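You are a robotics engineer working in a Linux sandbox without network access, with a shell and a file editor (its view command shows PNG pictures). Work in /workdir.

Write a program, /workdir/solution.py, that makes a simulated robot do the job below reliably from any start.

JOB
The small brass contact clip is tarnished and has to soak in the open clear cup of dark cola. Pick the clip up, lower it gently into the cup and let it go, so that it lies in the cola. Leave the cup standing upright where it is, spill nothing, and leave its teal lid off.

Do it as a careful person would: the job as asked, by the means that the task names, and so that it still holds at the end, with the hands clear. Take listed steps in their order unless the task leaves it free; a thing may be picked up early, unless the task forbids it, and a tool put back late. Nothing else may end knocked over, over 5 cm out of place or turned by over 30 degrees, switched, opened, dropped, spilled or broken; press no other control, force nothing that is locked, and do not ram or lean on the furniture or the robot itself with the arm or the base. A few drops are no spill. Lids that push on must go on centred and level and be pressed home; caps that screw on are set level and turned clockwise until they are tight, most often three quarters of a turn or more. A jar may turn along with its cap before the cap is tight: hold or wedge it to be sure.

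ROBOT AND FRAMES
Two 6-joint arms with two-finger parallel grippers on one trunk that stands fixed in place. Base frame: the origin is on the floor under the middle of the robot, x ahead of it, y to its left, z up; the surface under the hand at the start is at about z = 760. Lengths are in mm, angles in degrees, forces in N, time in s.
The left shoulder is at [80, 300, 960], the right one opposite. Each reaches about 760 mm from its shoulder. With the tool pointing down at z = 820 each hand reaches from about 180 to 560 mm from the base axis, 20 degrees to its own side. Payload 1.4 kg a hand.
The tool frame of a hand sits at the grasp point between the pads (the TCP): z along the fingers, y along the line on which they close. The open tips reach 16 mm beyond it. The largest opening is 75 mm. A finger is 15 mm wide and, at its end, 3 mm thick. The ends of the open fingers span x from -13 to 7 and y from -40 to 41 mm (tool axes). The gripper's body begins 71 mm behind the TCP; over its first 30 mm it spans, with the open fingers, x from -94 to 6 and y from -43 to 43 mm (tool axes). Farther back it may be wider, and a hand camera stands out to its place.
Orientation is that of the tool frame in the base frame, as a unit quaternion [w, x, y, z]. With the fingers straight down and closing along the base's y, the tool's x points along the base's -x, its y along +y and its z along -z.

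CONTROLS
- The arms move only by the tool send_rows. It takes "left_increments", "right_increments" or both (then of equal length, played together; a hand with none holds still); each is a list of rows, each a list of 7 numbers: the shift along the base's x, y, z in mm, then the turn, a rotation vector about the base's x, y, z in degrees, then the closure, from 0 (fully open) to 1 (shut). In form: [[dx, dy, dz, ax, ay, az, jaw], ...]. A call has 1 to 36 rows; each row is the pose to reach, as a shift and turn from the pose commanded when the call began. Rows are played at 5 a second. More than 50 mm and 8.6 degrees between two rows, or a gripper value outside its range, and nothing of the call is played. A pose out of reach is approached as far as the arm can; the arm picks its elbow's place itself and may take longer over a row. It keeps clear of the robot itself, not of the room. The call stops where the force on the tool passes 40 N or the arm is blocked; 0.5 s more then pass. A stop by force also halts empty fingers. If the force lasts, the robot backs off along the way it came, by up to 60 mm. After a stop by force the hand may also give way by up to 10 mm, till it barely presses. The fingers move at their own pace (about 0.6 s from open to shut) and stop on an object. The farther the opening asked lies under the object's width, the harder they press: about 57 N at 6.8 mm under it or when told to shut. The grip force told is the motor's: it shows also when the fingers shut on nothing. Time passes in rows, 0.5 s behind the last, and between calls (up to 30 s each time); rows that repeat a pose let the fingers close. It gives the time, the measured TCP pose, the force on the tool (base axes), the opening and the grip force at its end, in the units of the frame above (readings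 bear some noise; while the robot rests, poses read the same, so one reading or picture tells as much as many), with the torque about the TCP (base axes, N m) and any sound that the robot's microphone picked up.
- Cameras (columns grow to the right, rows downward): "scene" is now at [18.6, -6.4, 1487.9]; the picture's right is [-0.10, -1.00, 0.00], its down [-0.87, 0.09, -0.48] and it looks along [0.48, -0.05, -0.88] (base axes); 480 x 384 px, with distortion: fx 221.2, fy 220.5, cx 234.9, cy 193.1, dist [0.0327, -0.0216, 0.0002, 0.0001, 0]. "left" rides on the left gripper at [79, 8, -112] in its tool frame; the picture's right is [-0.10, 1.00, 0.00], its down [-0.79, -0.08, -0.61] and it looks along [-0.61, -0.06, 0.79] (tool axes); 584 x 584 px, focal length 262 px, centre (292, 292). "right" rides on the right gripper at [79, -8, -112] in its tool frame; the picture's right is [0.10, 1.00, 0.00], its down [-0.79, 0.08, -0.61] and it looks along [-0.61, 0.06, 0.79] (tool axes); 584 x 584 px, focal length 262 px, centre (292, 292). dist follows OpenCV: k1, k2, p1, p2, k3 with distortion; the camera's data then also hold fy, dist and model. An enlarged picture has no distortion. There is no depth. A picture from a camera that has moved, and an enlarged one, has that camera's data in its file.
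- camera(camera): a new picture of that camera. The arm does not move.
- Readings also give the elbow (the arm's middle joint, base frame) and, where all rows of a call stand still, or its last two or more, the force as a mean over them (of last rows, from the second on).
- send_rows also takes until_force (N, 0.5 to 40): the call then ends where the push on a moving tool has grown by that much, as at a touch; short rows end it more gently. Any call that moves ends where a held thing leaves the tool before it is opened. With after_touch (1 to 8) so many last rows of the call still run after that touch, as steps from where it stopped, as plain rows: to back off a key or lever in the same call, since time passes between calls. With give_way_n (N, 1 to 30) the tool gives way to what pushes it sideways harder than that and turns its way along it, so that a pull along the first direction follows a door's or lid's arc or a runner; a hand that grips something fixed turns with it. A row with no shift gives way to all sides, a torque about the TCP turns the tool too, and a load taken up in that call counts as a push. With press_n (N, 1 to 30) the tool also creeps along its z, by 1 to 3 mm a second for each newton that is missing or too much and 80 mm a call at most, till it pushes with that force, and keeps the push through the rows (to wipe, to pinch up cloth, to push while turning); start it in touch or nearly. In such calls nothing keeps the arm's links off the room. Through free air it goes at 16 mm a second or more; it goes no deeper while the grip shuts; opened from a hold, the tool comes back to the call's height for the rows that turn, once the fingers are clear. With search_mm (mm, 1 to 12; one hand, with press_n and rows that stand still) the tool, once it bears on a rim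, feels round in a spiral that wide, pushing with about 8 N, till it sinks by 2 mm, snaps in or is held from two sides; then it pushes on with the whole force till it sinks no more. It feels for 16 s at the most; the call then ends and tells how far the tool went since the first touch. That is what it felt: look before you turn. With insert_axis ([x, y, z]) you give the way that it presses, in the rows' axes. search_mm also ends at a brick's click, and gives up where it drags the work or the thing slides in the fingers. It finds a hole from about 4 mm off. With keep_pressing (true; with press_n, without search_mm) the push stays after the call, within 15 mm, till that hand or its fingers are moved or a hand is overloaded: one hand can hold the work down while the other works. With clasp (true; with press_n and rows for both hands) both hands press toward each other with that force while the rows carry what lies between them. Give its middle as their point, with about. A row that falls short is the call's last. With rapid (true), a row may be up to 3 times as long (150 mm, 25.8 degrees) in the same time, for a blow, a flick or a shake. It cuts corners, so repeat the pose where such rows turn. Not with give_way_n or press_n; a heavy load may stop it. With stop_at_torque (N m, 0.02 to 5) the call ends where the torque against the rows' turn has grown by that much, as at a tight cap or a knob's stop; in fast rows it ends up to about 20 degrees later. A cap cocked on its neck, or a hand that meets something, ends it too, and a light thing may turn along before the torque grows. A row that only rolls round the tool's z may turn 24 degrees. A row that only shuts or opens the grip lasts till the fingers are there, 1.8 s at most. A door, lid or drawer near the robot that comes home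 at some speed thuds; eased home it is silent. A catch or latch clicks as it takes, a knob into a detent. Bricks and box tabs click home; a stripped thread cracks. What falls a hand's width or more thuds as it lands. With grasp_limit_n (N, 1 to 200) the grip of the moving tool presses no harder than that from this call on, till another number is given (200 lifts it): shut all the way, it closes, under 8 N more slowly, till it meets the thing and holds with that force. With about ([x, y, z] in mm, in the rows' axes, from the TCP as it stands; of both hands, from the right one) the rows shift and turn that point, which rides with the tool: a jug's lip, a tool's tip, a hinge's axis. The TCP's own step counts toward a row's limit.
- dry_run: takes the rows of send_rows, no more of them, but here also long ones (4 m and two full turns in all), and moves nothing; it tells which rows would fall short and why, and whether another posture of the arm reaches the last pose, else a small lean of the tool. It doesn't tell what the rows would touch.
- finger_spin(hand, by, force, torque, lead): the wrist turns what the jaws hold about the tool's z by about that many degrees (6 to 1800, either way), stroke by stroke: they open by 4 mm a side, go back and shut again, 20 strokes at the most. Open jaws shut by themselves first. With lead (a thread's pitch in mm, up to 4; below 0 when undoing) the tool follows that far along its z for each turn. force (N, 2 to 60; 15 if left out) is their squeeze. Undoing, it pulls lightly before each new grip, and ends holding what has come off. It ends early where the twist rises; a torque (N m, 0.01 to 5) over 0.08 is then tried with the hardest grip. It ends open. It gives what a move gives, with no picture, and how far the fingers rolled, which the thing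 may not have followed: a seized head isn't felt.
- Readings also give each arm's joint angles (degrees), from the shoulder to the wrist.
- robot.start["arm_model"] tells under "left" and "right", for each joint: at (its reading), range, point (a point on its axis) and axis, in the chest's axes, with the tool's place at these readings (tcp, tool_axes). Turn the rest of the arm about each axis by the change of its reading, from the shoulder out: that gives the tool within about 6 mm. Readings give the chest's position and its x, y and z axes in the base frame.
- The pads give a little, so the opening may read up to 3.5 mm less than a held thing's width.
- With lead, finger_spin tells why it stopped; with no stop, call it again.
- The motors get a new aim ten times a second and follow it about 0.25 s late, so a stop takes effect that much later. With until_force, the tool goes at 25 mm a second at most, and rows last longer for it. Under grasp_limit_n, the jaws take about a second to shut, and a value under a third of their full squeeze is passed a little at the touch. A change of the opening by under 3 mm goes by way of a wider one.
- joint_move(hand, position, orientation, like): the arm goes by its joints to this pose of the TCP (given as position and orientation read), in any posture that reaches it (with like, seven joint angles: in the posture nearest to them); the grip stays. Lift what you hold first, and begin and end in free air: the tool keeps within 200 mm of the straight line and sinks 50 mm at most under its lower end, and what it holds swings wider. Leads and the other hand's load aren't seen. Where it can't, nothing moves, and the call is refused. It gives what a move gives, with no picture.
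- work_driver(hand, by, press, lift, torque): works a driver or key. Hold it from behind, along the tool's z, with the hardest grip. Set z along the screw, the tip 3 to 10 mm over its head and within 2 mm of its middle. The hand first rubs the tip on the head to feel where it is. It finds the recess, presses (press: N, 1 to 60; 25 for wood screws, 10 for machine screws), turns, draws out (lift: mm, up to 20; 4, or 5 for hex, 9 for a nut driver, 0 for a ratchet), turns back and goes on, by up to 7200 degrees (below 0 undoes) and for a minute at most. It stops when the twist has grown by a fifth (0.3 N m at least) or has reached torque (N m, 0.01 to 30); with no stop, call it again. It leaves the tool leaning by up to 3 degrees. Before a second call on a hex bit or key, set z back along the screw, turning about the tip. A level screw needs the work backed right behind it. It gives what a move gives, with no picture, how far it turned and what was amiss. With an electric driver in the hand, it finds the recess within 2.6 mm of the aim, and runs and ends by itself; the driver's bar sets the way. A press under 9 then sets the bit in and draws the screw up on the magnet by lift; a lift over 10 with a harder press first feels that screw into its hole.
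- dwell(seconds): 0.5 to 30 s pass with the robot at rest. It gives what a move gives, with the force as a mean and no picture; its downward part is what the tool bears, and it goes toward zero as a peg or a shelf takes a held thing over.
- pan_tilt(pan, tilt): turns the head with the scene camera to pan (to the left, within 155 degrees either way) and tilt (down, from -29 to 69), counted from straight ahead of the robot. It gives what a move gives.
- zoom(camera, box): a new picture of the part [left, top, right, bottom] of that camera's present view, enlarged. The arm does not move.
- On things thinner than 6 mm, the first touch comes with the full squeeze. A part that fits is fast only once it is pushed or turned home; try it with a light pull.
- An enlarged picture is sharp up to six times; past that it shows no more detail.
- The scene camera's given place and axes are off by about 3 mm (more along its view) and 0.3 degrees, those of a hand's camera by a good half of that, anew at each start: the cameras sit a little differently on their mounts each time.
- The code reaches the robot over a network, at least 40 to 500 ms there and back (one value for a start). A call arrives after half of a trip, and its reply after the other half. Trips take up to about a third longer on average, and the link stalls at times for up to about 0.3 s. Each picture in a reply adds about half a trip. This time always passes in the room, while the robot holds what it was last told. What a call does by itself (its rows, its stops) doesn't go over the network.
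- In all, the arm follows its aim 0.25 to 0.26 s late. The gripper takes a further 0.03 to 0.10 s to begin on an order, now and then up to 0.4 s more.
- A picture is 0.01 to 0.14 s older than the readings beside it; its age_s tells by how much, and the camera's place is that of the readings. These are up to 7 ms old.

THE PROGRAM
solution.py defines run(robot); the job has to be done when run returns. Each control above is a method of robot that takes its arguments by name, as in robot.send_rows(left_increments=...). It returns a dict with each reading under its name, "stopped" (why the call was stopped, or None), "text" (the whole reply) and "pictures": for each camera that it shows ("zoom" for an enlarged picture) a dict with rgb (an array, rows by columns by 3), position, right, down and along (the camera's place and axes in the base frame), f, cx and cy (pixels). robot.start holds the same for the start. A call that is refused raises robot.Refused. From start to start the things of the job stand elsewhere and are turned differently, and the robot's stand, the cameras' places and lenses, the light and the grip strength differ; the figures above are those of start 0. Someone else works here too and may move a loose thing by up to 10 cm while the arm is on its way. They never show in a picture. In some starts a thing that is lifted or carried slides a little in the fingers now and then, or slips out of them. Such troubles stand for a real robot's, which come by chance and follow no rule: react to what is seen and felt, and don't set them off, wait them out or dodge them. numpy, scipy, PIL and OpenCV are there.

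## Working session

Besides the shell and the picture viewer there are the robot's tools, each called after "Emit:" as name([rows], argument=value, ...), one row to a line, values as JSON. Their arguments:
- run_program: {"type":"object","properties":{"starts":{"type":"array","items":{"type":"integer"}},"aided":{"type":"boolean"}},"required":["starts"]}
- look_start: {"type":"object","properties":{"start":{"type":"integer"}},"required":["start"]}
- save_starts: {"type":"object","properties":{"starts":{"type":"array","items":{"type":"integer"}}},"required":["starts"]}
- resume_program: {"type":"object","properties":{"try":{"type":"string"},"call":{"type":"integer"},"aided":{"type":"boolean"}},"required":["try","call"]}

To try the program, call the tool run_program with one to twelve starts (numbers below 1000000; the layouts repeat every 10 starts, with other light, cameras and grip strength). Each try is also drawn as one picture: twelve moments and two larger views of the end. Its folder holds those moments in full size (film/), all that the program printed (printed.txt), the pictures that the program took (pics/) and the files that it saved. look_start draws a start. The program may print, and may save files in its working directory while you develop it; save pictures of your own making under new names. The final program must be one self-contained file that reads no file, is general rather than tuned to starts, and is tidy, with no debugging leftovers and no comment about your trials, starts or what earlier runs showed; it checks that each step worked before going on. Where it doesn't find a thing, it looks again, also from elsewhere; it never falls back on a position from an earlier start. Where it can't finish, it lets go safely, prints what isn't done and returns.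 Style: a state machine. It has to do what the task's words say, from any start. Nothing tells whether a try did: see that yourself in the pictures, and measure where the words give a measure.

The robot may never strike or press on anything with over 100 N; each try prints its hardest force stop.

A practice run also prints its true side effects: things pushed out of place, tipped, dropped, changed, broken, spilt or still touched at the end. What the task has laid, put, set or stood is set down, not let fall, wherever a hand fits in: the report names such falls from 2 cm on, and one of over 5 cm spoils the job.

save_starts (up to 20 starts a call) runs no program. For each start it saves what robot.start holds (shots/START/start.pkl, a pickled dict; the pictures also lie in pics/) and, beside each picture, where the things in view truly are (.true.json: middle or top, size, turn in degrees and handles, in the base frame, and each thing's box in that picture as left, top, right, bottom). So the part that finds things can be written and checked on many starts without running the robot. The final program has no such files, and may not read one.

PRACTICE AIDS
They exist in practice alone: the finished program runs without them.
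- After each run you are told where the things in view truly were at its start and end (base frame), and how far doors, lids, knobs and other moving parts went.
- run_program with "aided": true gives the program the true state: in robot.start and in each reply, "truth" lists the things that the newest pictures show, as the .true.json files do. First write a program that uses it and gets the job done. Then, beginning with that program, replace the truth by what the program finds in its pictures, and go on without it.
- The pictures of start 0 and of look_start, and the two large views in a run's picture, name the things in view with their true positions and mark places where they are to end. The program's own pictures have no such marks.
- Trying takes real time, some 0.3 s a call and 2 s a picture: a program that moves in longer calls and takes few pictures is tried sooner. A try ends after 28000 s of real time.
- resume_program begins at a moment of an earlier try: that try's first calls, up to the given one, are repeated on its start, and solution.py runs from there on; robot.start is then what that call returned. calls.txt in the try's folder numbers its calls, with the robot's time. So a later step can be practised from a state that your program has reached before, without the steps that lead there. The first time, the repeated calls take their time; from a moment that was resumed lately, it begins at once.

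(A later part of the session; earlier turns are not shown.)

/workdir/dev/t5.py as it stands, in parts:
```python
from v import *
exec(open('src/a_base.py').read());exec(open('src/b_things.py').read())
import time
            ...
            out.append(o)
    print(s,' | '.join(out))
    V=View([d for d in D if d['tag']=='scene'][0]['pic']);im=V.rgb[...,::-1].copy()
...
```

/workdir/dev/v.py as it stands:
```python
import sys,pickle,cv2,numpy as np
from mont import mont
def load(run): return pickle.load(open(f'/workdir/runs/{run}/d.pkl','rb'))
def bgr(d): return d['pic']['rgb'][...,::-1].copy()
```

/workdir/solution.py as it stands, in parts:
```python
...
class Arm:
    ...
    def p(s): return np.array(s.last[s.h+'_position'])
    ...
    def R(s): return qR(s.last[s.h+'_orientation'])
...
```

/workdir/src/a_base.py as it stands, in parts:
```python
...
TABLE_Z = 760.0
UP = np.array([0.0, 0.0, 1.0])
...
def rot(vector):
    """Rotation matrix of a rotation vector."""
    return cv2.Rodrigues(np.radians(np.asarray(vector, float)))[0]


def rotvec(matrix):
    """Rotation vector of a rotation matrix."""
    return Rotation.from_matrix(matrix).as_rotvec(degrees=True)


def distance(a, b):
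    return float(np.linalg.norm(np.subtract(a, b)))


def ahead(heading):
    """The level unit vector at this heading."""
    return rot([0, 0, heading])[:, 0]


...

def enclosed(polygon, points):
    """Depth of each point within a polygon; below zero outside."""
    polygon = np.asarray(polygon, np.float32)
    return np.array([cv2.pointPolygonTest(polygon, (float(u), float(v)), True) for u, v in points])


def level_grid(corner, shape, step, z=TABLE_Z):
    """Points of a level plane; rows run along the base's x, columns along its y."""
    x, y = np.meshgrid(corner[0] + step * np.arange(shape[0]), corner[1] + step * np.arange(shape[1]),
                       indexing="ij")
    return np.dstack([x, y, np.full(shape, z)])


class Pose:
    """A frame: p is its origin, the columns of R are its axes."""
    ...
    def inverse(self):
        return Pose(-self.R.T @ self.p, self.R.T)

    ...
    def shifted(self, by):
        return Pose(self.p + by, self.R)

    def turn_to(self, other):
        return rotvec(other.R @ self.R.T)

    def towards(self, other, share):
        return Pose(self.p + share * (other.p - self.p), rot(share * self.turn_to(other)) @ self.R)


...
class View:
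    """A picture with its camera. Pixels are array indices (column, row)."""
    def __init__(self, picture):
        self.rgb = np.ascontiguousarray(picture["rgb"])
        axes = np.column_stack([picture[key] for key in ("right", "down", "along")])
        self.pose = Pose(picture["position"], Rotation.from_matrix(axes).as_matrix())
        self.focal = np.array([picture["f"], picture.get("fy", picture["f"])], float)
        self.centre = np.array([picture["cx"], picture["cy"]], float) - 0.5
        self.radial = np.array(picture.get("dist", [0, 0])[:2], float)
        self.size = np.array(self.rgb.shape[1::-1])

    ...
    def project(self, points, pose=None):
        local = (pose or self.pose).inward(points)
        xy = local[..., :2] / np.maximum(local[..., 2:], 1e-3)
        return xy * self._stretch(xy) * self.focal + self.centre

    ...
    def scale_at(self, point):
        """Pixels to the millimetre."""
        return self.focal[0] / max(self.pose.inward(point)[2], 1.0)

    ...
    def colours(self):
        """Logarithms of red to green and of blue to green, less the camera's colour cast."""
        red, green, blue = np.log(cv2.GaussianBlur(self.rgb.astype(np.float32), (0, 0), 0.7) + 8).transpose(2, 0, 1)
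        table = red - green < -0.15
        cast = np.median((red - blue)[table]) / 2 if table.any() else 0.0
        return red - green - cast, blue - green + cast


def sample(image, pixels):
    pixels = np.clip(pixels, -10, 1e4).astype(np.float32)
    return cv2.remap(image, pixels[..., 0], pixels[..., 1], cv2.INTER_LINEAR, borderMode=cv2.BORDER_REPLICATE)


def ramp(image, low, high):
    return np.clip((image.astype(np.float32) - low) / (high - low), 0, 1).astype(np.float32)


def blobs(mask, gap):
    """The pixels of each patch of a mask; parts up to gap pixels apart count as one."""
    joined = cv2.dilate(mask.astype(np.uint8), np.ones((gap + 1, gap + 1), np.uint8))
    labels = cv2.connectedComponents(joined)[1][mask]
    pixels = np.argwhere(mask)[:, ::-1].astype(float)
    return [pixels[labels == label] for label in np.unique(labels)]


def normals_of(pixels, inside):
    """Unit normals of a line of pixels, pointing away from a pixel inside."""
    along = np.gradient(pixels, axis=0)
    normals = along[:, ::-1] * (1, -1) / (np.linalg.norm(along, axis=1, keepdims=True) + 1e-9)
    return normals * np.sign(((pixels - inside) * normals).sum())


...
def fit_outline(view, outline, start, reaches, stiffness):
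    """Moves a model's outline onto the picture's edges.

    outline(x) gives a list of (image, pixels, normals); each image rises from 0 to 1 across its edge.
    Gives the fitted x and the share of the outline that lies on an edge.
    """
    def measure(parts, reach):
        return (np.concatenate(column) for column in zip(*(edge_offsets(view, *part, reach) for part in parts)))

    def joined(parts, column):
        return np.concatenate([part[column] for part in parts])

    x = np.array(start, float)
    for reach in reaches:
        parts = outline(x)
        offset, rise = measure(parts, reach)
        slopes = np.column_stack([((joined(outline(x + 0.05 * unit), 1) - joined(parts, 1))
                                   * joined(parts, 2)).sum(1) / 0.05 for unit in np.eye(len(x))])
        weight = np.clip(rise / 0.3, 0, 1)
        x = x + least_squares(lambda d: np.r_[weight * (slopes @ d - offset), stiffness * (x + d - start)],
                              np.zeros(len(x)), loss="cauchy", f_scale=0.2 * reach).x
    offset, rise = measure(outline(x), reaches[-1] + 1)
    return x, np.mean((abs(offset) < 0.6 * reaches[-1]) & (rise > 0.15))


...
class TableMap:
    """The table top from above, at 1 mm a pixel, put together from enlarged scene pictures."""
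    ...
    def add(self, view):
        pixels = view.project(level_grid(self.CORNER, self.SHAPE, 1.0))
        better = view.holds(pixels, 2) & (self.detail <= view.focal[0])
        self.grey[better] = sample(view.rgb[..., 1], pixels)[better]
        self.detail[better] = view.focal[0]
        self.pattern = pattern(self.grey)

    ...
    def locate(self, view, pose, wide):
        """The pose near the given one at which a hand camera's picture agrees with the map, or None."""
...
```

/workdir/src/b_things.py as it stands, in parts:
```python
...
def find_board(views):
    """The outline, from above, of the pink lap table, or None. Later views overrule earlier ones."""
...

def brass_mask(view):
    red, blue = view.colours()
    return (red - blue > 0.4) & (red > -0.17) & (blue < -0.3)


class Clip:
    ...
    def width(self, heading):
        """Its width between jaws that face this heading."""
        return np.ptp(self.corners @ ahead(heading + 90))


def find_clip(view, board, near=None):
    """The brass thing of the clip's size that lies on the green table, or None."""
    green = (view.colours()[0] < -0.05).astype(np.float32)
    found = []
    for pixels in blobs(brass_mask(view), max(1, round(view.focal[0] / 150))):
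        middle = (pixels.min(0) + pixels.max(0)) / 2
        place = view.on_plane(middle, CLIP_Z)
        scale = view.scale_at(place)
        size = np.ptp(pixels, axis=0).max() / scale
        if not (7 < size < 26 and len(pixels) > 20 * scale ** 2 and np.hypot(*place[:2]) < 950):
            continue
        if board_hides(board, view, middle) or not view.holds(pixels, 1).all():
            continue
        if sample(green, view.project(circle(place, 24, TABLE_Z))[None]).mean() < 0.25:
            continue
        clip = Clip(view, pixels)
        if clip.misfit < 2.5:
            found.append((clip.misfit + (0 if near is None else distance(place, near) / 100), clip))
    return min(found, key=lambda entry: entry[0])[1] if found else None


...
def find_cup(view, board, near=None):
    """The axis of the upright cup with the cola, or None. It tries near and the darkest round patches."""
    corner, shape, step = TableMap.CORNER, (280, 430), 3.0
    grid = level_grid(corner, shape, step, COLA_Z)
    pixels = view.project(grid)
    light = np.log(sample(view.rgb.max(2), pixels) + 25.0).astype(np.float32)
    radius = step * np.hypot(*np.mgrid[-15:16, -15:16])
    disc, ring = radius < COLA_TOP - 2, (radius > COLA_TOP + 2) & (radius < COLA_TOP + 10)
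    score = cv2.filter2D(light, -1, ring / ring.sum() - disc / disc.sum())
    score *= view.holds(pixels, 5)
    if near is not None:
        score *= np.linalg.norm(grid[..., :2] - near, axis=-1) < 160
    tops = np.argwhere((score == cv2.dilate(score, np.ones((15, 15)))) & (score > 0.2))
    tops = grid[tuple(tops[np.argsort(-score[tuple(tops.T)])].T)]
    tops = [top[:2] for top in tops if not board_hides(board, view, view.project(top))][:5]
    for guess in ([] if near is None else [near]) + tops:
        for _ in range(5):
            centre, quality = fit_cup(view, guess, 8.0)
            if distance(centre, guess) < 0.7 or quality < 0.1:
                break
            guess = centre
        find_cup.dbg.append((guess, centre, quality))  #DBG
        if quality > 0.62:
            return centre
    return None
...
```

```bash
cd /workdir; python3 - <<'E'
s=open('src/b_things.py').read()
s=s.replace('''def brass_mask(view):
    red, blue = view.colours()
    return (red - blue > 0.4) & (red > -0.17) & (blue < -0.3)
''','''def brass_patches(view):
    """The pixels of each yellowish patch that has a core of true brass colour."""
    red, blue = view.colours()
    core = (red > 0.02) & (blue < -0.5)
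    patches = blobs((red - blue > 0.4) & (red > -0.17) & (blue < -0.3), max(1, round(view.focal[0] / 150)))
    return [pixels for pixels in patches if core[tuple(pixels[:, ::-1].astype(int).T)].mean() > 0.15]
''')
s=s.replace("for pixels in blobs(brass_mask(view), max(1, round(view.focal[0] / 150))):","for pixels in brass_patches(view):")
s=s.replace("if not (7 < size < 26 and len(pixels) > 20 * scale ** 2 and np.hypot(*place[:2]) < 950):\n            continue","if not (7 < size < 28 and len(pixels) > 25 * scale ** 2 and np.hypot(*place[:2]) < 950):\n            continue\n        if near is not None and distance(place, near) > 200:\n            continue")
s=s.replace("quality > 0.62","quality > 0.58")
open('src/b_things.py','w').write(s)
s=open('src/a_base.py').read()
s=s.replace("(abs(offset) < 0.6 * reaches[-1]) & (rise > 0.15)","(abs(offset) < 0.9 * reaches[-1]) & (rise > 0.15)")
open('src/a_base.py','w').write(s)
t=open('dev/t5.py').read()
t=t.replace("print(s,' | '.join(out))","print(s,' | '.join(o for o in out if 'cup' in o[4:] ))")
open('dev/t5.py','w').write(t)
E
python3 dev/t5.py | sed 's/clip \[[^]]*\]/C/g'
```

```text
0 tile C cup [-3.1  4. ] [0.95] | tile  cup None [0.0, 0.28, 0.19, 0.0, 0.32] | zcup  cup [-2.9  4.2] [0.94] | hcup C cup [-2.5  3.5] [0.86] | hcup C cup [-2.5  3.6] [0.78]
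1 tile C cup [2.6 1.2] [0.96] | tile  cup [2.6 1.3] [0.95] | zcup C cup [2.6 1.4] [0.9] | hcup C cup [2.8 1.3] [0.86] | hcup C cup [2.5 1.7] [0.8]
2 tile C cup [-3.8 -1.9] [0.95] | tile  cup None [0.29, 0.18, 0.0, 0.2, 0.29] | zcup C cup [-3.7 -1.8] [0.97] | hcup C cup [-3.9 -1.9] [0.92] | hcup C cup [-4.  -1.6] [0.82]
3 tile C cup [ 0.7 -2.2] [0.95] | tile  cup None [0.0, 0.18, 0.15, 0.34, 0.35] | zcup C cup [ 0.8 -2.1] [0.95] | hcup  cup [ 0.7 -2.2] [0.95] | hcup  cup [ 0.7 -2.2] [0.83]
4 tile C cup [-0.8 -4.2] [0.95] | tile  cup None [0.08, 0.19, 0.33, 0.33, 0.18] | zcup C cup [-1.  -4.1] [0.95] | hcup C cup [-1.1 -4.2] [0.89] | hcup C cup [-1.2 -4. ] [0.79]
5 tile C cup [-7.5  0.2] [0.98] | tile  cup None [0.0, 0.21, 0.15, 0.34, 0.34] | zcup  cup [-7.8  0.3] [0.97] | hcup C cup [-7.4  0.1] [0.89] | hcup C cup [-7.2  0.9] [0.78]
6 tile C cup [4.9 2.1] [0.87] | tile  cup [4.8 2.1] [0.91] | zcup C cup [4.9 2. ] [0.92] | hcup  cup [4.9 1.6] [0.85] | hcup  cup [4.9 1.6] [0.82]
7 tile C cup [-1.6 -2.8] [0.94] | tile  cup None [0.0, 0.0, 0.33, 0.18, 0.39] | zcup  cup [-1.6 -2.8] [0.94] | hcup C cup [-1.7 -3.2] [0.9] | hcup C cup [-1.9 -2.8] [0.77]
8 tile C cup [-1.1  2.5] [0.97] | tile  cup [-0.9  2.4] [0.99] | zcup C cup [-0.9  2.3] [0.95] | hcup C cup [-0.7  2.1] [0.91] | hcup C cup [-1.1  2.5] [0.9]
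9 tile C cup [7.  2.9] [0.96] | tile  cup [7.  2.6] [0.73] | zcup C cup [6.9 3. ] [0.99] | hcup C cup [7.4 2.7] [0.86] | hcup C cup [7.2 2.9] [0.93]
```

```bash
cd /workdir; for s in 6 7 8; do echo s$s; cut -c1-62 runs/007_start$s/log.txt | awk 'NR<=3||(NR>=10&&NR<=12)'; done
```

```text
s6
1 6 lag [ 0.06 -0.3  -0.81  0.72  0.63  0.65] moved [ 2.94 -2.
-1 6 lag [-0.51  0.86  0.01  0.28 -0.28 -0.23] moved [-2.43  1
1 6 lag [ 0.15 -0.46 -0.54  0.62  0.82  0.93] moved [ 2.35 -1.
1 6 lag [ 0.25 -1.95  0.39 -0.56 -0.39 -0.23] moved [ 2.75 -1.
-1 6 lag [-0.11  0.09  0.81 -0.77 -1.   -0.76] moved [-2.64  0
1 6 lag [ 0.12 -1.93  0.58 -0.67 -0.58 -0.29] moved [ 2.77 -0.
s7
1 6 lag [ 0.07 -0.36 -0.62  0.34  0.65  0.66] moved [ 2.93 -2.
-1 6 lag [-0.04  1.43 -0.84  0.83  0.36  0.26] moved [-2.89  1
1 6 lag [ 0.32  0.18 -0.86  0.66  1.02  0.73] moved [ 2.65 -1.
1 6 lag [ 0.29 -1.32 -0.43 -0.01  0.04 -0.31] moved [ 2.71 -1.
-1 6 lag [-0.03 -0.16  1.09 -0.93 -0.51 -0.83] moved [-2.68  1
1 6 lag [ 0.28 -2.11  0.77 -1.05 -0.21 -0.5 ] moved [ 2.69 -1.
s8
1 6 lag [ 0.08 -0.12 -0.76  0.6   0.68  0.9 ] moved [ 2.92 -2.
-1 6 lag [-0.63  1.34 -0.11  0.04 -0.37  0.02] moved [-2.28  1
1 6 lag [ 0.09  0.1  -0.93  0.67  0.76  0.78] moved [ 2.27 -1.
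1 6 lag [ 0.57 -1.39 -0.4   0.11  0.07 -0.16] moved [ 2.43 -1.
-1 6 lag [-0.03  0.29  0.35 -0.17 -0.67 -0.54] moved [-2.4   1
1 6 lag [ 0.5  -1.57 -0.03 -0.07 -0.23  0.11] moved [ 2.47 -1.
```

```bash
cd /workdir; python3 - <<'E'
s=open('src/a_base.py').read()
a=s.index('def enclosed');b=s.index('def level_grid')
s=s[:a]+'''def enclosed(polygon, points):
    """Depth of each point within a convex polygon; below zero outside."""
    sides = np.roll(polygon, -1, axis=0) - polygon
    lengths = np.linalg.norm(sides, axis=1)
    corners, normals = polygon[lengths > 0.2], sides[lengths > 0.2, ::-1] * (1, -1) / lengths[lengths > 0.2, None]
    normals *= np.sign(((polygon.mean(0) - corners) * normals).sum(1, keepdims=True))
    return (np.asarray(points) @ normals.T - (corners * normals).sum(1)).min(-1)


'''+s[b:]
open('src/a_base.py','w').write(s)
E
cat > src/c_arm.py <<'E'


# ------------------------------------------------------------------------------------ the hand

FULL_OPENING = 75.0
TIP = np.array([0.0, 0.0, 16.0])
PADS = np.array([0.0, 0.0, 12.0])


def attitude(heading, tilt):
    """Tool axes with the jaws level and the fingers leaning from straight down toward the heading."""
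    return rot([0, 0, heading]) @ rot([0, -tilt, 0]) @ np.diag([-1.0, 1.0, -1.0])


def tip_at(point, axes):
    return Pose(point - axes @ TIP, axes)


def hand_shape(opening):
    """Balls (x, y, z, radius) in the tool frame that outline the fingers, then the body, wrist and camera."""
    z = np.arange(15.5, -55, -3.5)
    back = np.interp(z, [-54, -48, -42, -32, -17, 3, 16], [-94, -76, -63, -50, -36, -16, -5.5])
    half = opening / 2 + np.interp(z, [-50, -10, 16], [23.5, 7, 2.2])
    fingers = [np.column_stack([6.5 + share * (back - 6.5), side * half, z, 0 * z])
               for share in (0, 0.5, 1) for side in (-1, 1)]
    body = [(x, y, z, 6) for x in np.linspace(-88, 2, 6) for y in np.linspace(-48, 48, 7) for z in (-62, -80, -98)]
    wrist = [(-44, 0, -125, 38), (-55, 0, -160, 50), (-55, 0, -200, 50), (-44, 0, -240, 45)]
    camera = [(79, 8, -116, 22), (79, -8, -116, 22), (52, 0, -130, 20), (20, 0, -135, 20)]
    return np.vstack(fingers), np.array(body + wrist + camera, float)


def finger_outline(view, tool, opening, image):
    """The edges of both fingers as the hand's camera sees them."""
    parts = []
    for side in (-1, 1):
        inside = view.project(tool.outward([0, side * (opening / 2 + 3), -8]))
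        for first, last in (((6.5, 2.4, 13), (6.5, 6.25, -8)), ((6.5, 7.65, -14), (6.5, 20.3, -44)),
                            ((-8.3, 0.6, 13), (-34.2, 1.7, -15)), ((6.5, 0.6, 13.6), (6.5, 1.8, 13.6))):
            line = np.linspace(first, last, 12 if distance(first, last) > 5 else 4) + (0, opening / 2, 0)
            pixels = view.project(tool.outward(line * (1, side, 1)))
            parts.append((image, pixels, normals_of(pixels, inside)))
    return parts


def calibrate_mount(view, tool, opening):
    """The camera's pose in the tool frame, corrected by where it sees the fingers."""
    bright = view.rgb.max(2)
    spots = [(0, side * (opening / 2 + 3), z) for side in (-1, 1) for z in range(-25, 0, 4)]
    dark = 1.1 * np.median(sample(bright, view.project(tool.outward(spots))[None]))
    image = ramp(bright, dark, dark + 35)
    shift, quality = fit_outline(view, lambda x: finger_outline(view, tool.shifted(-tool.R @ x), opening, image),
                                 np.zeros(3), (8, 4, 2, 2), 0.05)
    calibrate_mount.dbg = (shift, quality)  #DBG
    return (tool.inverse() * view.pose).shifted(shift if quality > 0.5 and np.linalg.norm(shift) < 7 else 0)


class Arm:
    """One arm: its kinematics, its readings and what is known of their error."""

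    PLAY = np.array([0.22, 0.8, 0.25, 0.2, 0.35, 0.3])
    COMFORT = np.array([10, 10, 35, 12, 15, 12])

    def __init__(self, robot, side):
        self.robot, self.side = robot, side
        model = robot.start["arm_model"][side]
        self.moving = np.ptp(model["range"], axis=1) > 0
        self.zero, self.limits, axes, points = (np.array(model[key], float)[self.moving]
                                                for key in ("at", "range", "axis", "point"))
        chest = Pose(robot.start["chest position"], np.transpose(robot.start["chest axes"]))
        self.points = chest.outward(points)
        self.axes = axes / np.linalg.norm(axes, axis=1, keepdims=True) @ chest.R.T
        self.tool = chest * Pose(model["tcp"], Rotation.from_matrix(np.transpose(model["tool_axes"])).as_matrix())
        self.shift, self.twist = np.zeros(3), np.eye(3)
        self.play, self.jaw = np.zeros(6), 0.0
        self.take(robot.start)
        self.home = self.read
        view = View(robot.start["pictures"][side])
        self.stated_mount = self.read.inverse() * view.pose
        self.mount = calibrate_mount(view, self.read, self.width)

    def take(self, reply):
        quaternion = np.roll(reply[self.side + "_orientation"], -1)
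        self.read = Pose(reply[self.side + "_position"], Rotation.from_quat(quaternion).as_matrix())
        self.joints = np.array(reply[self.side + "_joint angles"], float)[self.moving]
        self.width = reply[self.side + "_width"]

    @property
    def pose(self):
        """Where the tool truly is, as far as is known."""
        return Pose(self.read.p + self.shift, self.read.R @ self.twist)

    @property
    def tip(self):
        return self.pose.outward(TIP)

    def learn(self, pose):
        self.shift, self.twist = pose.p - self.read.p, self.read.R.T @ pose.R

    def bearing(self, point):
        """The heading from the shoulder to a point."""
        return np.degrees(np.arctan2(*(point[:2] - self.points[0, :2])[::-1]))

    def forward(self, joints):
        """The tool's pose at these joint angles, and its Jacobian."""
        frame, axes, points = Pose(np.zeros(3), np.eye(3)), [], []
        for axis, point, angle in zip(self.axes, self.points, joints - self.zero):
            axes.append(frame.R @ axis)
            points.append(frame.outward(point))
            turn = rot(axis * angle)
            frame = frame * Pose(point - turn @ point, turn)
        tool = frame * self.tool
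        return tool, np.vstack([np.cross(axes, tool.p - points).T, 200 * np.transpose(axes)])

    def solve(self, pose, joints):
        """The joint angles, near the given ones, that come closest to a true pose, and the miss."""
        goal = Pose(pose.p - self.shift, pose.R @ self.twist.T)
        for _ in range(30):
            tool, jacobian = self.forward(joints)
            error = np.r_[goal.p - tool.p, 200 * cv2.Rodrigues(goal.R @ tool.R.T)[0].ravel()]
            if np.linalg.norm(error) < 0.03:
                break
            step = np.linalg.solve(jacobian.T @ jacobian + 100 * np.eye(6), jacobian.T @ error)
            joints = np.clip(joints + np.degrees(step) * min(1, 0.4 / abs(step).max()), *self.limits.T)
        return joints, np.linalg.norm(error)

    def strain(self, pose):
        """How near a pose brings the joints to their limits; infinite where it is out of reach."""
        joints, miss = self.solve(pose, self.zero)
        room = abs(joints[:, None] - self.limits).min(1) / self.COMFORT
        return np.inf if miss > 0.5 or room.min() < 0.3 else 8 * (np.maximum(1 - room, 0) ** 2).sum()

    def send(self, rows, **options):
        """Plays rows of shift and turn. Gives the reason for a stop, or None."""
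        for first in range(0, len(rows), 36):
            origin = rows[first - 1] if first else np.zeros(6)
            part = [[*map(float, row[:3] - origin[:3]), *map(float, rotvec(rot(row[3:]) @ rot(-origin[3:]))), self.jaw]
                    for row in rows[first:first + 36]]
            reply = self.robot.send_rows(**{self.side + "_increments": part}, **options)
            self.take(reply)
            if reply["stopped"]:
                self.play = np.zeros(6)
                return reply["stopped"]
        return None

    def move(self, goal, speed):
        """Goes smoothly and straight to a true pose, at a mean speed in mm/s, and comes to rest.

        Friction keeps each joint behind its aim, so the aim leads by that play in the way it turns.
        """
        start = self.pose
        span = max(distance(start.p, goal.p), 5 * np.linalg.norm(start.turn_to(goal)))
        shares = (1 - np.cos(np.linspace(0, np.pi, 3 + int(5 * span / speed))[1:])) / 2
        joints = self.solve(start, self.joints)[0]
        origin = self.forward(joints + self.play * self.PLAY)[0]
        rows = []
        for share in shares:
            before, joints = joints, self.solve(start.towards(goal, share), joints)[0]
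            self.play = np.clip(self.play + (joints - before) / 0.08, -1, 1)
            aim = self.forward(joints + self.play * self.PLAY)[0]
            rows.append(np.r_[aim.p - origin.p, origin.turn_to(aim)])
        return self.send(rows + rows[-1:])

    def open_to(self, opening, **options):
        self.jaw = float(np.clip(1 - opening / FULL_OPENING, 0, 1))
        return self.send([np.zeros(6)] * (7 if options else 3), **options)
E
cat > src/d_job.py <<'E'


# ------------------------------------------------------------------------------------- the job

TRAVEL_Z = RIM_Z + 35
FAST, SLOW = 110.0, 35.0
GRIP_FORCE = 20.0
GRASP_OPENING = 28.0
DIP_TILT, DIP_OFFSET, DIP_DEPTH = 20.0, 2.5, 48.0


class Trouble(Exception):
    """A step went wrong; the job goes on at the given state."""

    def __init__(self, reason, state):
        super().__init__(reason)
        self.state = state


class Job:
    """The state machine. Each state does one step, checks it and returns the next state."""

    MOST_VISITS = 10

    def __init__(self, robot):
        self.robot = robot
        self.arms = [Arm(robot, side) for side in ("left", "right")]
        self.arm = self.arms[0]
        self.map = TableMap()
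        self.scene = self.board = self.cup = self.clip = None
        self.grasp = self.held_width = None
        self.located = False
        self.trouble = "nothing is known"

    def run(self):
        visits = Counter()
        state = self.survey
        while state:
            visits[state] += 1
            if visits[state] > self.MOST_VISITS:
                self.trouble = f"the step '{state.__name__}' kept failing"
                state = self.give_up
            try:
                state = state()
            except Trouble as trouble:
                self.trouble, state = str(trouble), trouble.state
                print(f"{trouble}; next: {state.__name__}")

    # ---- seeing

    def enlarge(self, camera, view, point, times):
        box = view.box(view.project(point), times)
        close = View(self.robot.zoom(camera=camera, box=box)["pictures"]["zoom"])
        close.pose = view.pose * view.stated.inverse() * close.stated
        return close

    def scene_tiles(self):
        """Enlarged pictures of the head camera that together show the table within reach."""
        self.scene = View(self.robot.camera(camera="scene")["pictures"]["scene"])
        return [self.enlarge("scene", self.scene, [470, y, TABLE_Z], 3) for y in (260, 0, -260)]

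    def look(self):
        """A picture of the hand's camera, placed on the map where it matches; this corrects the arm's pose."""
        arm = self.arm
        for _ in range(3):
            view = View(self.robot.camera(camera=arm.side)["pictures"][arm.side])
            before, arm.read = arm.read, view.stated * arm.stated_mount.inverse()
            if distance(before.p, arm.read.p) < 1.0:
                break
            arm.take(self.robot.dwell(seconds=0.5))
        guess = arm.pose * arm.mount
        self.located = False
        for nod, wide in ((0, False), (0, True), (4, True), (-4, True)):
            pose = self.map.locate(view, Pose(guess.p, guess.R @ rot([nod, 0, 0])), wide)
            if pose and distance(pose.p, view.stated.p) < 35 and np.linalg.norm(pose.turn_to(view.stated)) < 12:
                arm.learn(pose * arm.mount.inverse())
                self.located = True
                break
        view.pose = arm.pose * arm.mount
        return view

    def watch_clip(self, closely):
        """Looks at the clip with the hand's camera. Gives how far it lies from where it was thought to be."""
        view = self.look()
        clip = find_clip(view, self.board, self.clip.place)
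        if clip is None or closely:
            place = (clip or self.clip).place
            clip = find_clip(self.enlarge(self.arm.side, view, place, 4), self.board, place) or clip
        if clip is None:
            raise Trouble("The clip is not where it was", self.search)
        moved, self.clip = distance(clip.place, self.clip.place), clip
        return moved

    def watch_cup(self, view):
        """Finds the cup in a hand picture. Gives how far it stands from where it was thought to be."""
        cup = find_cup(view, self.board, self.cup)
        if cup is None:
            return None
        moved, self.cup = distance(cup, self.cup), cup
        return moved

    def brass_in_fingers(self, view):
        """The area, in square mm, of brass that the picture shows between the fingertips."""
        pads = self.arm.pose.outward(PADS)
        scale = view.scale_at(pads)
        return sum((np.linalg.norm(pixels - view.project(pads), axis=1) < 14 * scale).sum()
                   for pixels in brass_patches(view)) / scale ** 2

    # ---- planning and moving

    def clearance(self, pose, opening):
        """The least gap between the hand and the cup, the lap table or, but for the fingers, the table."""
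        fingers, body = hand_shape(opening)
        balls = np.vstack([fingers, body])
        points, radii = pose.outward(balls[:, :3]), balls[:, 3]
        gaps = [(points[:, 2] - radii - TABLE_Z)[len(fingers):]]
        blocks = []
        if self.cup is not None:
            blocks.append((np.linalg.norm(points[:, :2] - self.cup, axis=1) - RIM_OUTSIDE, RIM_Z))
        if self.board is not None:
            beside = -enclosed(self.board, points[:, :2])
            blocks += [(beside, BOARD_TOP), (beside + 30, CLUTTER_TOP)]
        for beside, top in blocks:
            above = points[:, 2] - top
            inside = np.minimum(np.maximum(beside, above), 0)
            gaps.append(np.hypot(np.maximum(beside, 0), np.maximum(above, 0)) + inside - radii)
        return np.concatenate(gaps).min()

    def grasp_pose(self, heading, tilt):
        """The pose with the pads at the clip's sides and the fingertips just over the table."""
        axes = attitude(heading, tilt)
        pose = Pose(self.clip.place - axes @ PADS, axes)
        return pose.shifted(UP * (TABLE_Z + 0.5 - pose.outward(hand_shape(0)[0][:, :3])[:, 2].min()))

    def plan_grasp(self, arm):
        """The best heading and tilt for taking the clip, and its cost; the cost is infinite if none will do."""
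        bearing = arm.bearing(self.clip.place)
        options = []
        for skew in (0, -10, 10, -20, 20, -32, 32, 45):
            for quarter in range(4):
                heading = bearing + (self.clip.yaw + 90 * quarter + skew - bearing + 180) % 360 - 180
                for tilt in range(0, 51, 5) if abs(heading - bearing) < 110 else ():
                    cost = ((skew / 16) ** 2 + 0.15 * self.clip.width(heading) + ((tilt - DIP_TILT) / 18) ** 2
                            + ((heading - bearing) / 70) ** 2)
                    options.append((cost, heading, tilt))
        best = np.inf, None
        for cost, heading, tilt in sorted(options):
            if cost > best[0]:
                break
            pose = self.grasp_pose(heading, tilt)
            gap = self.clearance(pose, GRASP_OPENING)
            if gap > 2.5:
                cost += (max(16 - gap, 0) / 6) ** 2 + max(arm.strain(pose), arm.strain(pose.shifted(50 * UP)))
                best = min(best, (cost, (heading, tilt)), key=lambda entry: entry[0])
        return best

    def dip_pose(self, arm, depth):
        """The pose with the fingers centred in the cup's mouth and their tips so deep under its rim."""
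        heading = arm.bearing(self.cup) + 10
        point = np.array([*self.cup, RIM_Z - depth]) + DIP_OFFSET * ahead(heading)
        return tip_at(point, attitude(heading, DIP_TILT))

    def step(self, goal, speed):
        """One straight move; a stop on the way or an empty grip ends the present step."""
        stopped = self.arm.move(goal, speed)
        if self.held_width and self.arm.width < 0.5 * self.held_width:
            self.held_width = None
            raise Trouble("The clip slipped out of the fingers", self.search)
        if stopped:
            raise Trouble(f"The arm stopped ({stopped})", self.carry if self.held_width else self.search)

    def raised(self, pose):
        return pose.shifted(UP * max(TRAVEL_Z - pose.outward(TIP)[2], 0))

    def rise(self):
        """Takes the hand straight up above everything, drawing it in where the arm is too short."""
        arm = self.arm
        if arm.tip[2] < TRAVEL_Z - 8:
            self.step(self.within_reach(self.raised(arm.pose)), FAST)

    def within_reach(self, pose):
        inward = -ahead(self.arm.bearing(pose.p))
        return min((pose.shifted(back * inward) for back in (0, 15, 30, 50)), key=self.arm.strain)

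    def travel(self, goal):
        """Goes to a pose: straight where the way is clear, else over the top."""
        start, opening = self.arm.pose, self.arm.width
        gaps = [self.clearance(start.towards(goal, share), opening) for share in np.linspace(0, 1, 25)]
        if min(gaps) < min(18, gaps[0] - 1, gaps[-1] - 1):
            self.rise()
            self.step(self.within_reach(self.raised(goal)), FAST)
        self.step(goal, FAST)

    # ---- the states

    def survey(self):
        """Maps the table and finds the lap table, the cup and the clip with the head camera."""
        self.robot.pan_tilt(pan=0, tilt=57)
        self.robot.dwell(seconds=0.5)
        tiles = self.scene_tiles()
        for tile in tiles:
            self.map.add(tile)
        self.board = find_board([self.scene] + tiles)
        return self.choose_arm if self.spot(tiles) else self.search

    def spot(self, tiles):
        """Looks for the cup and the clip in the head camera's tiles, and again closely. Tells if both are there."""
        self.clip = None
        cup = next((cup for cup in (find_cup(tile, self.board) for tile in tiles) if cup is not None), None)
        if cup is not None:
            close = self.enlarge("scene", self.scene, [*cup, COLA_Z], 5)
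            self.map.add(close)
            closer = find_cup(close, self.board, cup)
            self.cup = cup if closer is None else closer
        for clip in filter(None, (find_clip(tile, self.board) for tile in tiles)):
            close = self.enlarge("scene", self.scene, clip.place, 5)
            self.map.add(close)
            self.clip = find_clip(close, self.board, clip.place)
            if self.clip:
                break
        return self.cup is not None and self.clip is not None

    def search(self):
        """Looks for what is missing: from where the hand is, with the head, then from other places."""
        last = self.clip and self.clip.place
        self.rise()
        view = self.look()
        self.clip = find_clip(view, self.board, last) if last is not None else None
        if self.clip and self.cup is not None:
            return self.choose_arm
        self.travel(self.raised(self.arm.home))
        if self.spot(self.scene_tiles()):
            return self.choose_arm
        for self.arm in self.arms:
            outward = np.sign(self.arm.home.p[1])
            for x, y, heading in ((420, 200, -10), (560, 260, -20), (470, 60, -35), (330, 0, -50)):
                self.travel(tip_at([x, outward * y, TRAVEL_Z + 30], attitude(outward * heading, 40)))
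                view = self.look()
                self.clip = self.clip or find_clip(view, self.board)
                self.cup = find_cup(view, self.board) if self.cup is None else self.cup
                if self.clip and self.cup is not None:
                    return self.choose_arm
            self.travel(self.raised(self.arm.home))
        self.trouble = f"the {'cup' if self.clip else 'clip'} is not to be seen"
        return self.give_up

    def choose_arm(self):
        """Takes the arm that reaches both the clip and the cup best."""
        def cost(arm):
            return (self.plan_grasp(arm)[0] + arm.strain(self.dip_pose(arm, DIP_DEPTH))
                    + distance(arm.tip, self.clip.place) / 100)

        arm = min(self.arms, key=cost)
        if arm is not self.arm:
            self.travel(self.raised(self.arm.home))
            self.arm = arm
        return self.approach

    def approach(self):
        """Brings the open hand high over the clip and looks at it from there."""
        self.grasp = self.plan_grasp(self.arm)[1]
        if self.grasp is None:
            self.trouble = "no grasp reaches the clip"
            return self.give_up
        self.arm.jaw = 1 - GRASP_OPENING / FULL_OPENING
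        self.travel(self.within_reach(self.raised(self.grasp_pose(*self.grasp))))
        moved = self.watch_clip(closely=True)
        if not self.located:
            raise Trouble("The hand's picture does not match the table", self.search)
        return self.approach if moved > 25 else self.close_in

    def close_in(self):
        """Comes down to just over the clip, following it by eye."""
        self.grasp = self.plan_grasp(self.arm)[1]
        if self.grasp is None:
            return self.approach
        height = 55
        for _ in range(6):
            self.travel(self.grasp_pose(*self.grasp).shifted(height * UP))
            if self.watch_clip(closely=False) > 6:
                return self.close_in
            miss = (self.grasp_pose(*self.grasp).p - self.arm.pose.p)[:2]
            if height < 30 and self.located and np.linalg.norm(miss) < 3:
                return self.straddle
            height = 20
        return self.approach

    def straddle(self):
        """Sets the fingertips down on both sides of the clip."""
        for _ in range(5):
            self.step(self.grasp_pose(*self.grasp), SLOW)
            if self.watch_clip(closely=False) > 6:
                self.step(self.arm.pose.shifted(25 * UP), SLOW)
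                return self.close_in
            miss = (self.grasp_pose(*self.grasp).outward(PADS) - self.arm.pose.outward(PADS)) @ rot([0, 0, self.grasp[0]])
            if (abs(miss) < (2.2, 2.5, 1.2)).all():
                break
        return self.grip

    def grip(self):
        """Closes the fingers and lifts a little; the opening and the picture must both show the clip."""
        arm = self.arm
        arm.open_to(0, grasp_limit_n=GRIP_FORCE)
        if 4 < arm.width < 19:
            self.held_width = arm.width
            self.step(arm.pose.shifted(15 * UP), SLOW)
            if self.brass_in_fingers(self.look()) > 15:
                return self.carry
            self.step(self.grasp_pose(*self.grasp), SLOW)
            self.held_width = None
        arm.open_to(GRASP_OPENING)
        self.step(arm.pose.shifted(25 * UP), SLOW)
        raise Trouble("The fingers missed the clip", self.close_in)

    def carry(self):
        """Brings the clip over the cup and looks at the cup from there."""
        self.rise()
        for _ in range(3):
            self.travel(self.dip_pose(self.arm, RIM_Z - TRAVEL_Z))
            moved = self.watch_cup(self.look())
            if moved is None:
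                self.spot(self.scene_tiles())
            elif moved < 25 and self.located:
                return self.lower
        return self.carry

    def lower(self):
        """Lowers the clip into the cup in steps, centring the fingers anew at each."""
        arm = self.arm
        depths = [-12, 14, 36, DIP_DEPTH]
        for _ in range(12):
            self.step(self.dip_pose(arm, depths[0]), SLOW)
            moved = self.watch_cup(self.look())
            if (moved is None and depths[0] < 0) or (moved or 0) > 6:
                raise Trouble("The cup is not where it was", self.carry)
            miss = self.dip_pose(arm, depths[0]).outward(TIP) - arm.tip
            if len(depths) == 1:
                if miss[2] > -2.5:
                    return self.release
            elif np.linalg.norm(miss[:2]) < np.interp(depths[0], [14, 36], [5, 2]):
                depths.pop(0)
        return self.release if RIM_Z - arm.tip[2] > DIP_DEPTH - 6 else self.carry

    def release(self):
        """Opens the fingers just enough, and wider while the clip still shows between them."""
        width, self.held_width = self.held_width, None
        for more in (6, 10, 14):
            self.arm.open_to(width + more)
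            if self.brass_in_fingers(self.look()) < 8:
                break
        return self.withdraw

    def withdraw(self):
        """Draws the fingers out of the cup and takes the hand away."""
        self.step(self.dip_pose(self.arm, 25), SLOW)
        self.step(self.dip_pose(self.arm, RIM_Z - TRAVEL_Z), 2 * SLOW)
        self.travel(self.raised(self.arm.home))
        return self.check

    def check(self):
        """The cup must stand where it stood, and the clip must lie nowhere on the table."""
        before, self.cup = self.cup, None
        if self.spot(self.scene_tiles()):
            raise Trouble("The clip lies on the table", self.choose_arm)
        if self.cup is None or distance(self.cup, before) > 10:
            print("The clip was let go in the cup, but the cup is not seen where it stood.")
        else:
            print("Done: the clip was let go in the cola and the cup stands where it stood.")
        return None

    def give_up(self):
        """Sets a held clip down where it was taken, takes the hand away and tells what is left undone."""
        print(f"Not done: the clip is not in the cola, for {self.trouble}.")
        try:
            if self.held_width:
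                self.rise()
                self.travel(self.grasp_pose(*self.grasp).shifted(20 * UP))
                self.look()
                self.step(self.grasp_pose(*self.grasp), SLOW)
                self.held_width = None
                self.arm.open_to(GRASP_OPENING)
            self.rise()
            self.travel(self.raised(self.arm.home))
        except Trouble as trouble:
            print(f"{trouble}; the hand stays where it is.")
        return None


def run(robot):
    Job(robot).run()
E
sed -i 's/        self.pose = Pose(picture\["position"\], Rotation.from_matrix(axes).as_matrix())/        self.pose = self.stated = Pose(picture["position"], Rotation.from_matrix(axes).as_matrix())/' src/a_base.py
cat > src/z_debug.py <<'E'


# debug
import pickle, time, traceback
np.set_printoptions(precision=1, suppress=True, linewidth=200)
_L = []
_V = []
def _log(*a): _L.append(' '.join(('%.1f' % x) if isinstance(x, (float, np.floating)) else str(x) for x in a))
def _wrap(cls, name, after=None, before=None):
    f = getattr(cls, name)
    def g(self, *a, **k):
        if before: before(self, *a, **k)
        r = f(self, *a, **k)
        if after: after(self, r, *a, **k)
        return r
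    g.__name__ = name
    setattr(cls, name, g)
for _n in 'survey search choose_arm approach close_in straddle grip carry lower release withdraw check give_up rake reseat'.split():
    if hasattr(Job, _n): _wrap(Job, _n, before=lambda s, _n=_n: _log('==', _n, s.grasp and np.array(s.grasp)))
def _take(s, r, reply): s.t = reply['time']; s.F = np.array(reply[s.side + '_wrist_force']); s.G = reply[s.side + '_grasp_force']
_wrap(Arm, 'take', _take)
_wrap(Arm, 'move', lambda s, r, goal, speed: _log('  move t', s.t, 'tip', goal.outward(TIP), 'err', s.tip - goal.outward(TIP), np.linalg.norm(s.pose.turn_to(goal)), 'w', s.width, 'F', s.F, r or ''))
_wrap(Arm, 'open_to', lambda s, r, o, **k: _log('  jaw', float(o), '->', s.width, 'G', s.G, r or ''))
def _look(s, v):
    _V.append(dict(rgb=v.rgb, cam=(v.pose.p, v.pose.R), tool=(s.arm.pose.p, s.arm.pose.R), f=v.focal, c=v.centre, w=s.arm.width, line=len(_L), cup=s.cup, clip=s.clip and s.clip.place))
    _log('  look', len(_V) - 1, s.located and s.map.dbg[0], 'shift', s.arm.shift, rotvec(s.arm.twist), 'tip', s.arm.tip)
_wrap(Job, 'look', _look)
_wrap(Job, 'watch_clip', lambda s, r, **k: _log('    clip', s.clip.place[:2], s.clip.yaw, 'fit', s.clip.misfit, 'moved', r))
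_wrap(Job, 'watch_cup', lambda s, r, v: _log('    cup', s.cup, 'q', 100 * find_cup.dbg[-1][2], 'moved', r))
_wrap(Job, 'brass_in_fingers', lambda s, r, v: _log('    brass', float(r)))
_wrap(Job, 'spot', lambda s, r, t: _log('    spot cup', s.cup, 'clip', s.clip and (s.clip.place[:2], s.clip.yaw)))
_wrap(Arm, '__init__', lambda s, r, *a: _log('mount', s.side, calibrate_mount.dbg[0], 100 * calibrate_mount.dbg[1]))
def run(robot):
    job = None
    try:
        job = Job(robot); job.run()
    except Exception:
        _log(traceback.format_exc()); raise
    finally:
        open('log.txt', 'w').write('\n'.join(_L) + '\n')
        pickle.dump(dict(views=_V, board=job and job.board, grey=job and job.map.grey), open('views.pkl', 'wb'))
E
cat > dev/build.sh <<'E'
#!/bin/bash
cd /workdir
if [ "$1" = final ]; then cat src/[a-d]_*.py | grep -v '#DBG' > solution.py; else cat src/[a-d]_*.py src/z_debug.py > solution.py; fi
python3 -c "import ast;ast.parse(open('solution.py').read())" && wc -l solution.py
E
chmod +x dev/build.sh; dev/build.sh
cat > dev/t8.py <<'E'
import pickle,time,types
exec(open('solution.py').read())
for s in range(20):
    st=pickle.load(open(f'shots/{s}/start.pkl','rb'))
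    rb=types.SimpleNamespace(start=st);_L.clear();J=Job(rb);o=' '.join(_L)
    if s<10:
        D=pickle.load(open(f'dev/d{s}.pkl','rb'))
        J.board=find_board([View(d['pic']) for d in D if d['tag'] in('scene','tile')])
        J.cup=np.array(D[0]['truth']['drinking cup']['centre'][:2])
        J.clip=find_clip([View(d['pic']) for d in D if d['tag']=='zclip'][0],J.board)
        t=time.time();p=[J.plan_grasp(a) for a in J.arms];t=time.time()-t
        a=J.arm
        o+=' plan %.1f %s R %.1f %.1fs gap %.0f q %s dip %.1f'%(p[0][0],np.array(p[0][1]),p[1][0],t,J.clearance(J.grasp_pose(*p[0][1]),28),a.solve(J.grasp_pose(*p[0][1]),a.zero)[0].round(),a.strain(J.dip_pose(a,48)))
    print(s,o)
E
python3 dev/t8.py
```

```text
1045 solution.py
0 mount left [ 0.2  0.7 -0.9] 100.0 mount right [-1.6 -0.7  2. ] 96.2 plan 1.7 [ 6. 20.] R inf 1.8s gap 21 q [ 9. 63. 54. 43. 95. 14.] dip 0.0
1 mount left [-0.1  1.5 -2.6] 97.5 mount right [1.6 1.2 1.9] 98.8 plan 2.1 [-16.  20.] R 5.2 0.9s gap 57 q [13. 44. 91. 25. 89. -3.] dip 0.0
2 mount left [-1.5 -1.7 -0.2] 100.0 mount right [-1.1  0.2  0.6] 98.8 plan 2.4 [18. 10.] R inf 1.5s gap 13 q [15. 41. 96. 35. 95. 33.] dip 0.0
3 mount left [-2.  -1.8  0.2] 98.8 mount right [0.3 1.4 1.4] 96.2 plan 1.8 [22. 20.] R 6.7 1.2s gap 41 q [ 12.  40.  97.  25. 101.  33.] dip 0.0
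4 mount left [-0.9  0.6  0.7] 88.8 mount right [-0.2 -0.5  1.4] 98.8 plan 2.0 [18. 30.] R inf 1.8s gap 31 q [  4.  69.  46.  37. 101.  19.] dip 0.0
5 mount left [-1.8 -0.2 -1.2] 100.0 mount right [1.  0.4 1.7] 98.8 plan 2.0 [42. 20.] R inf 2.1s gap 37 q [  5.  64.  52.  50. 104.  45.] dip 0.0
6 mount left [-0.8  0.  -0.1] 85.0 mount right [-2.2  0.1  1.9] 100.0 plan 2.4 [16. 25.] R inf 2.3s gap 67 q [ 14.  64.  54.  40. 102.  28.] dip 0.0
7 mount left [-0.2 -1.5 -0.6] 100.0 mount right [1.4 1.1 1.1] 95.0 plan 2.0 [26. 20.] R 6.0 0.9s gap 19 q [ 19.  55.  69.  41. 104.  43.] dip 0.0
8 mount left [ 2.2 -1.   0.4] 77.5 mount right [ 2.5 -0.6 -3.3] 100.0 plan 2.3 [20. 20.] R inf 1.9s gap 27 q [ 12.  62.  56.  45. 100.  30.] dip 0.0
9 mount left [-1.3  0.4 -2.1] 100.0 mount right [ 2.8 -1.5 -1.5] 95.0 plan 1.7 [-34.  20.] R 11.6 1.8s gap 69 q [ 11.  42.  94.  25.  82. -22.] dip 0.0
10 mount left [ 1.8 -1.  -0.2] 97.5 mount right [-2.   1.8  2.9] 98.8
11 mount left [-0.5  0.5 -0.2] 97.5 mount right [-2.1 -1.9  3.9] 97.5
12 mount left [-0.6 -0.8 -1.8] 100.0 mount right [3.8 0.9 0.1] 100.0
13 mount left [-2.8  0.4 -3.4] 100.0 mount right [0.2 0.4 0.2] 96.2
14 mount left [ 1.8  2.  -1. ] 93.8 mount right [-0.9 -3.5  2.1] 100.0
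15 mount left [-1.6  0.9  1.4] 98.8 mount right [0.5 1.1 0.4] 96.2
16 mount left [ 2.1  1.1 -1.8] 91.2 mount right [-2.4  0.3  1.2] 100.0
17 mount left [1.1 0.9 0.7] 100.0 mount right [ 0.1 -0.7 -1.2] 97.5
18 mount left [-0.5 -0.9 -0.3] 80.0 mount right [ 1.6  2.1 -1.4] 100.0
19 mount left [ 0.1 -0.4 -1. ] 97.5 mount right [ 3.3  1.5 -2.2] 96.2
```

Emit:
run_program(starts=[3])

```text
start 3: the program ran to its end; ended at 60 s after 45 calls; force stops 0; side effects: none; picture: runs/008_start3/film.png
truly, at the start (base frame, mm): brass contact clip middle [488.0, 219.0, 765.0], turned 109.0 degrees; drinking cup middle [421.0, 69.0, 804.0], turned -156.0 degrees; triple socket middle [595.0, -177.0, 808.0], turned -17.0 degrees; cup lid middle [262.0, -78.0, 767.0], turned -45.0 degrees; socket lead middle [672.0, -286.0, 811.0]; socket lead middle [689.0, -255.0, 814.0]; switch module middle [705.0, -336.0, 811.0], turned -14.0 degrees; long screw middle [712.0, -221.0, 798.0], turned -51.0 degrees; switch plate middle [730.0, -343.0, 803.0], turned -14.0 degrees; socket module middle [728.0, -198.0, 805.0], turned -40.0 degrees; twin socket module middle [743.0, -346.0, 812.0], turned -14.0 degrees; wire offcut middle [782.0, -250.0, 798.0]; insulating tape roll middle [722.0, 77.0, 821.0], turned -5.0 degrees; insulating tape roll middle [722.0, 77.0, 804.0], turned -45.0 degrees; lap table middle [778.0, -141.0, 778.0], turned -45.0 degrees; nipper pliers middle [828.0, -249.0, 809.0], turned -33.0 degrees
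truly, at the end (base frame, mm): drinking cup middle [419.0, 70.0, 804.0], turned -154.0 degrees; triple socket middle [595.0, -177.0, 808.0], turned -17.0 degrees; cup lid middle [262.0, -78.0, 767.0], turned -45.0 degrees; socket lead middle [672.0, -286.0, 811.0]; socket lead middle [689.0, -255.0, 814.0]; switch module middle [705.0, -336.0, 811.0], turned -14.0 degrees; jumper wire middle [717.0, -366.0, 824.0]; jumper wire middle [729.0, -350.0, 825.0]; switch plate middle [730.0, -343.0, 803.0], turned -14.0 degrees; socket module middle [728.0, -198.0, 805.0], turned -40.0 degrees; twin socket module middle [743.0, -346.0, 812.0], turned -14.0 degrees; wire offcut middle [782.0, -250.0, 798.0]; insulating tape roll middle [722.0, 77.0, 821.0], turned -5.0 degrees; insulating tape roll middle [722.0, 77.0, 804.0], turned -45.0 degrees; lap table middle [778.0, -141.0, 778.0], turned -45.0 degrees; nipper pliers middle [828.0, -249.0, 809.0], turned -33.0 degrees
Done: the clip was let go in the cola and the cup stands where it stood.
```

```bash
cd /workdir; cat runs/008_start3/log.txt
```

```text
mount left [-2.  -1.8  0.2] 98.8
mount right [0.3 1.4 1.4] 96.2
== survey None
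    spot cup [422.   67.4] clip (array([490.1, 217. ]), 116)
== choose_arm None
== approach None
  move t 10.9 tip [491.3 217.6 883. ] err [-1.7 -0.3 -2.6] 0.5 w 27.5 F [-4.1  1.  -3.1] 
  look 0 90 shift [ 0.8 -4.2  4.6] [ 2.4 -2.6  0.5] tip [490.8 212.7 884.9]
    clip [489.6 216.8] 112 fit 0.3 moved 0.5
== close_in [26. 20.]
  move t 14.2 tip [490.9 217.4 817.3] err [ 1.6 -0.   2.5] 0.2 w 27.5 F [-0.5 -0.3  1.3] 
  look 1 83 shift [ 1.  -5.5  3.8] [ 2.5 -2.8  0.7] tip [492.5 215.9 818.7]
    clip [565.3 251.6] 292 fit 1.0 moved 83.3
== close_in [22. 20.]
  move t 17.0 tip [566.6 252.1 817.3] err [-0.4  1.  -2. ] 0.1 w 27.5 F [-6.1  0.5 -0.1] 
  look 2 74 shift [ 0.1 -4.1  3.4] [ 2.2 -3.   0.8] tip [564.8 254.4 814.8]
    clip [563.8 250.6] 200 fit 0.9 moved 1.8
  move t 19.3 tip [565.1 251.1 782.3] err [ 1.8 -2.1  3.3] 0.2 w 27.5 F [-1.7  1.3  1.5] 
  look 3 63 shift [ 1.  -1.7  3.5] [ 2.1 -3.   0.6] tip [567.2 251.3 785.4]
    clip [563.7 250.5] 200 fit 0.7 moved 0.1
== straddle [22. 20.]
  move t 22.0 tip [564.9 251.  762.3] err [0.1 1.3 0.3] 0.1 w 27.5 F [ 4.8 -0.4  3.1] 
  look 4 59 shift [ 1.  -2.1  3.5] [ 2.2 -2.9  0.7] tip [564.5 251.9 762.1]
    clip [563.5 250.5] 200 fit 0.6 moved 0.2
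== grip [22. 20.]
  jaw 0.0 -> 13.3 G 18.8 
  move t 27.5 tip [565.5 252.2 777.4] err [-1.5 -0.2 -3.5] 0.2 w 13.3 F [-2.6  0.6 -1.2] 
  look 5 54 shift [ 0.6 -1.9  3. ] [ 2.2 -2.8  0.7] tip [563.5 252.  773.4]
    brass 133.0
== carry [22. 20.]
  move t 30.4 tip [563.5 252.  883. ] err [ 0.2  0.2 -2.9] 0.6 w 13.3 F [-1.8  0.3 -1.8] 
  move t 33.9 tip [424.3  66.4 883. ] err [-0.1 -1.2  6.4] 0.9 w 13.3 F [ 2.9 -0.8  0.2] 
  look 6 145 shift [-1.6 -8.6  2.7] [ 0.6 -3.4  1.1] tip [421.9  58.8 889. ]
    cup [421.9  67.4] q 94.8 moved 0.1
== lower [22. 20.]
  move t 36.8 tip [424.2  66.4 860. ] err [ 0.9  1.3 -1.6] 0.6 w 13.3 F [-0.1 -0.4  1.1] 
  look 7 142 shift [-2.  -9.8  2.8] [ 0.7 -3.5  1.3] tip [424.3  66.4 858.6]
    cup [421.8  67.3] q 89.2 moved 0.1
  move t 39.6 tip [424.2  66.4 834. ] err [0.8 1.1 0.7] 0.2 w 13.3 F [-0.2 -0.3  2. ] 
  look 8 133 shift [-1.4 -9.4  2.8] [ 0.7 -3.5  1.4] tip [424.8  68.1 834.5]
    cup [421.7  67.4] q 85.7 moved 0.1
  move t 42.3 tip [424.   66.5 812. ] err [ 1.2 -0.   1.1] 0.2 w 13.3 F [1.3 0.4 1.4] 
  look 9 120 shift [-0.5 -7.8  2.4] [ 0.7 -3.5  1.1] tip [425.6  68.1 812.7]
    cup [421.4  67.6] q 77.4 moved 0.4
  move t 44.5 tip [423.7  66.6 812. ] err [ 1.2 -0.2  0. ] 0.2 w 13.3 F [ 2.7 -0.3  0.5] 
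  look 10 121 shift [-0.3 -7.6  2.5] [ 0.7 -3.5  1.2] tip [424.4  66.6 811.7]
    cup [421.4  67.6] q 85.2 moved 0.1
  move t 46.8 tip [423.7  66.7 800. ] err [ 0.2 -0.1  0.5] 0.3 w 13.3 F [0.1 0.1 2.8] 
  look 11 117 shift [-0.6 -7.9  2.5] [ 0.7 -3.5  1.2] tip [423.2  66.5 800.3]
    cup [421.4  67.4] q 72.1 moved 0.2
== release [22. 20.]
  jaw 19.3 -> 19.8 G 0.0 
  look 12 122 shift [-0.6 -7.9  2.6] [ 0.7 -3.4  1.2] tip [423.5  66.6 800.1]
    brass 0.0
== withdraw [22. 20.]
  move t 51.6 tip [423.7  66.5 823. ] err [-1.6  0.6 -1.2] 0.2 w 19.8 F [ 0.2  0.2 -2.5] 
  move t 53.8 tip [423.7  66.5 883. ] err [ 0.9 -0.4 -0.3] 0.5 w 19.8 F [-0.8  1.5 -2.1] 
  move t 57.2 tip [392.9 299.1 883. ] err [ 0.6 -0.2 -1. ] 0.5 w 19.8 F [-1.8 -0.3  1.5] 
== check [22. 20.]
    spot cup [419.8  67.9] clip None
```

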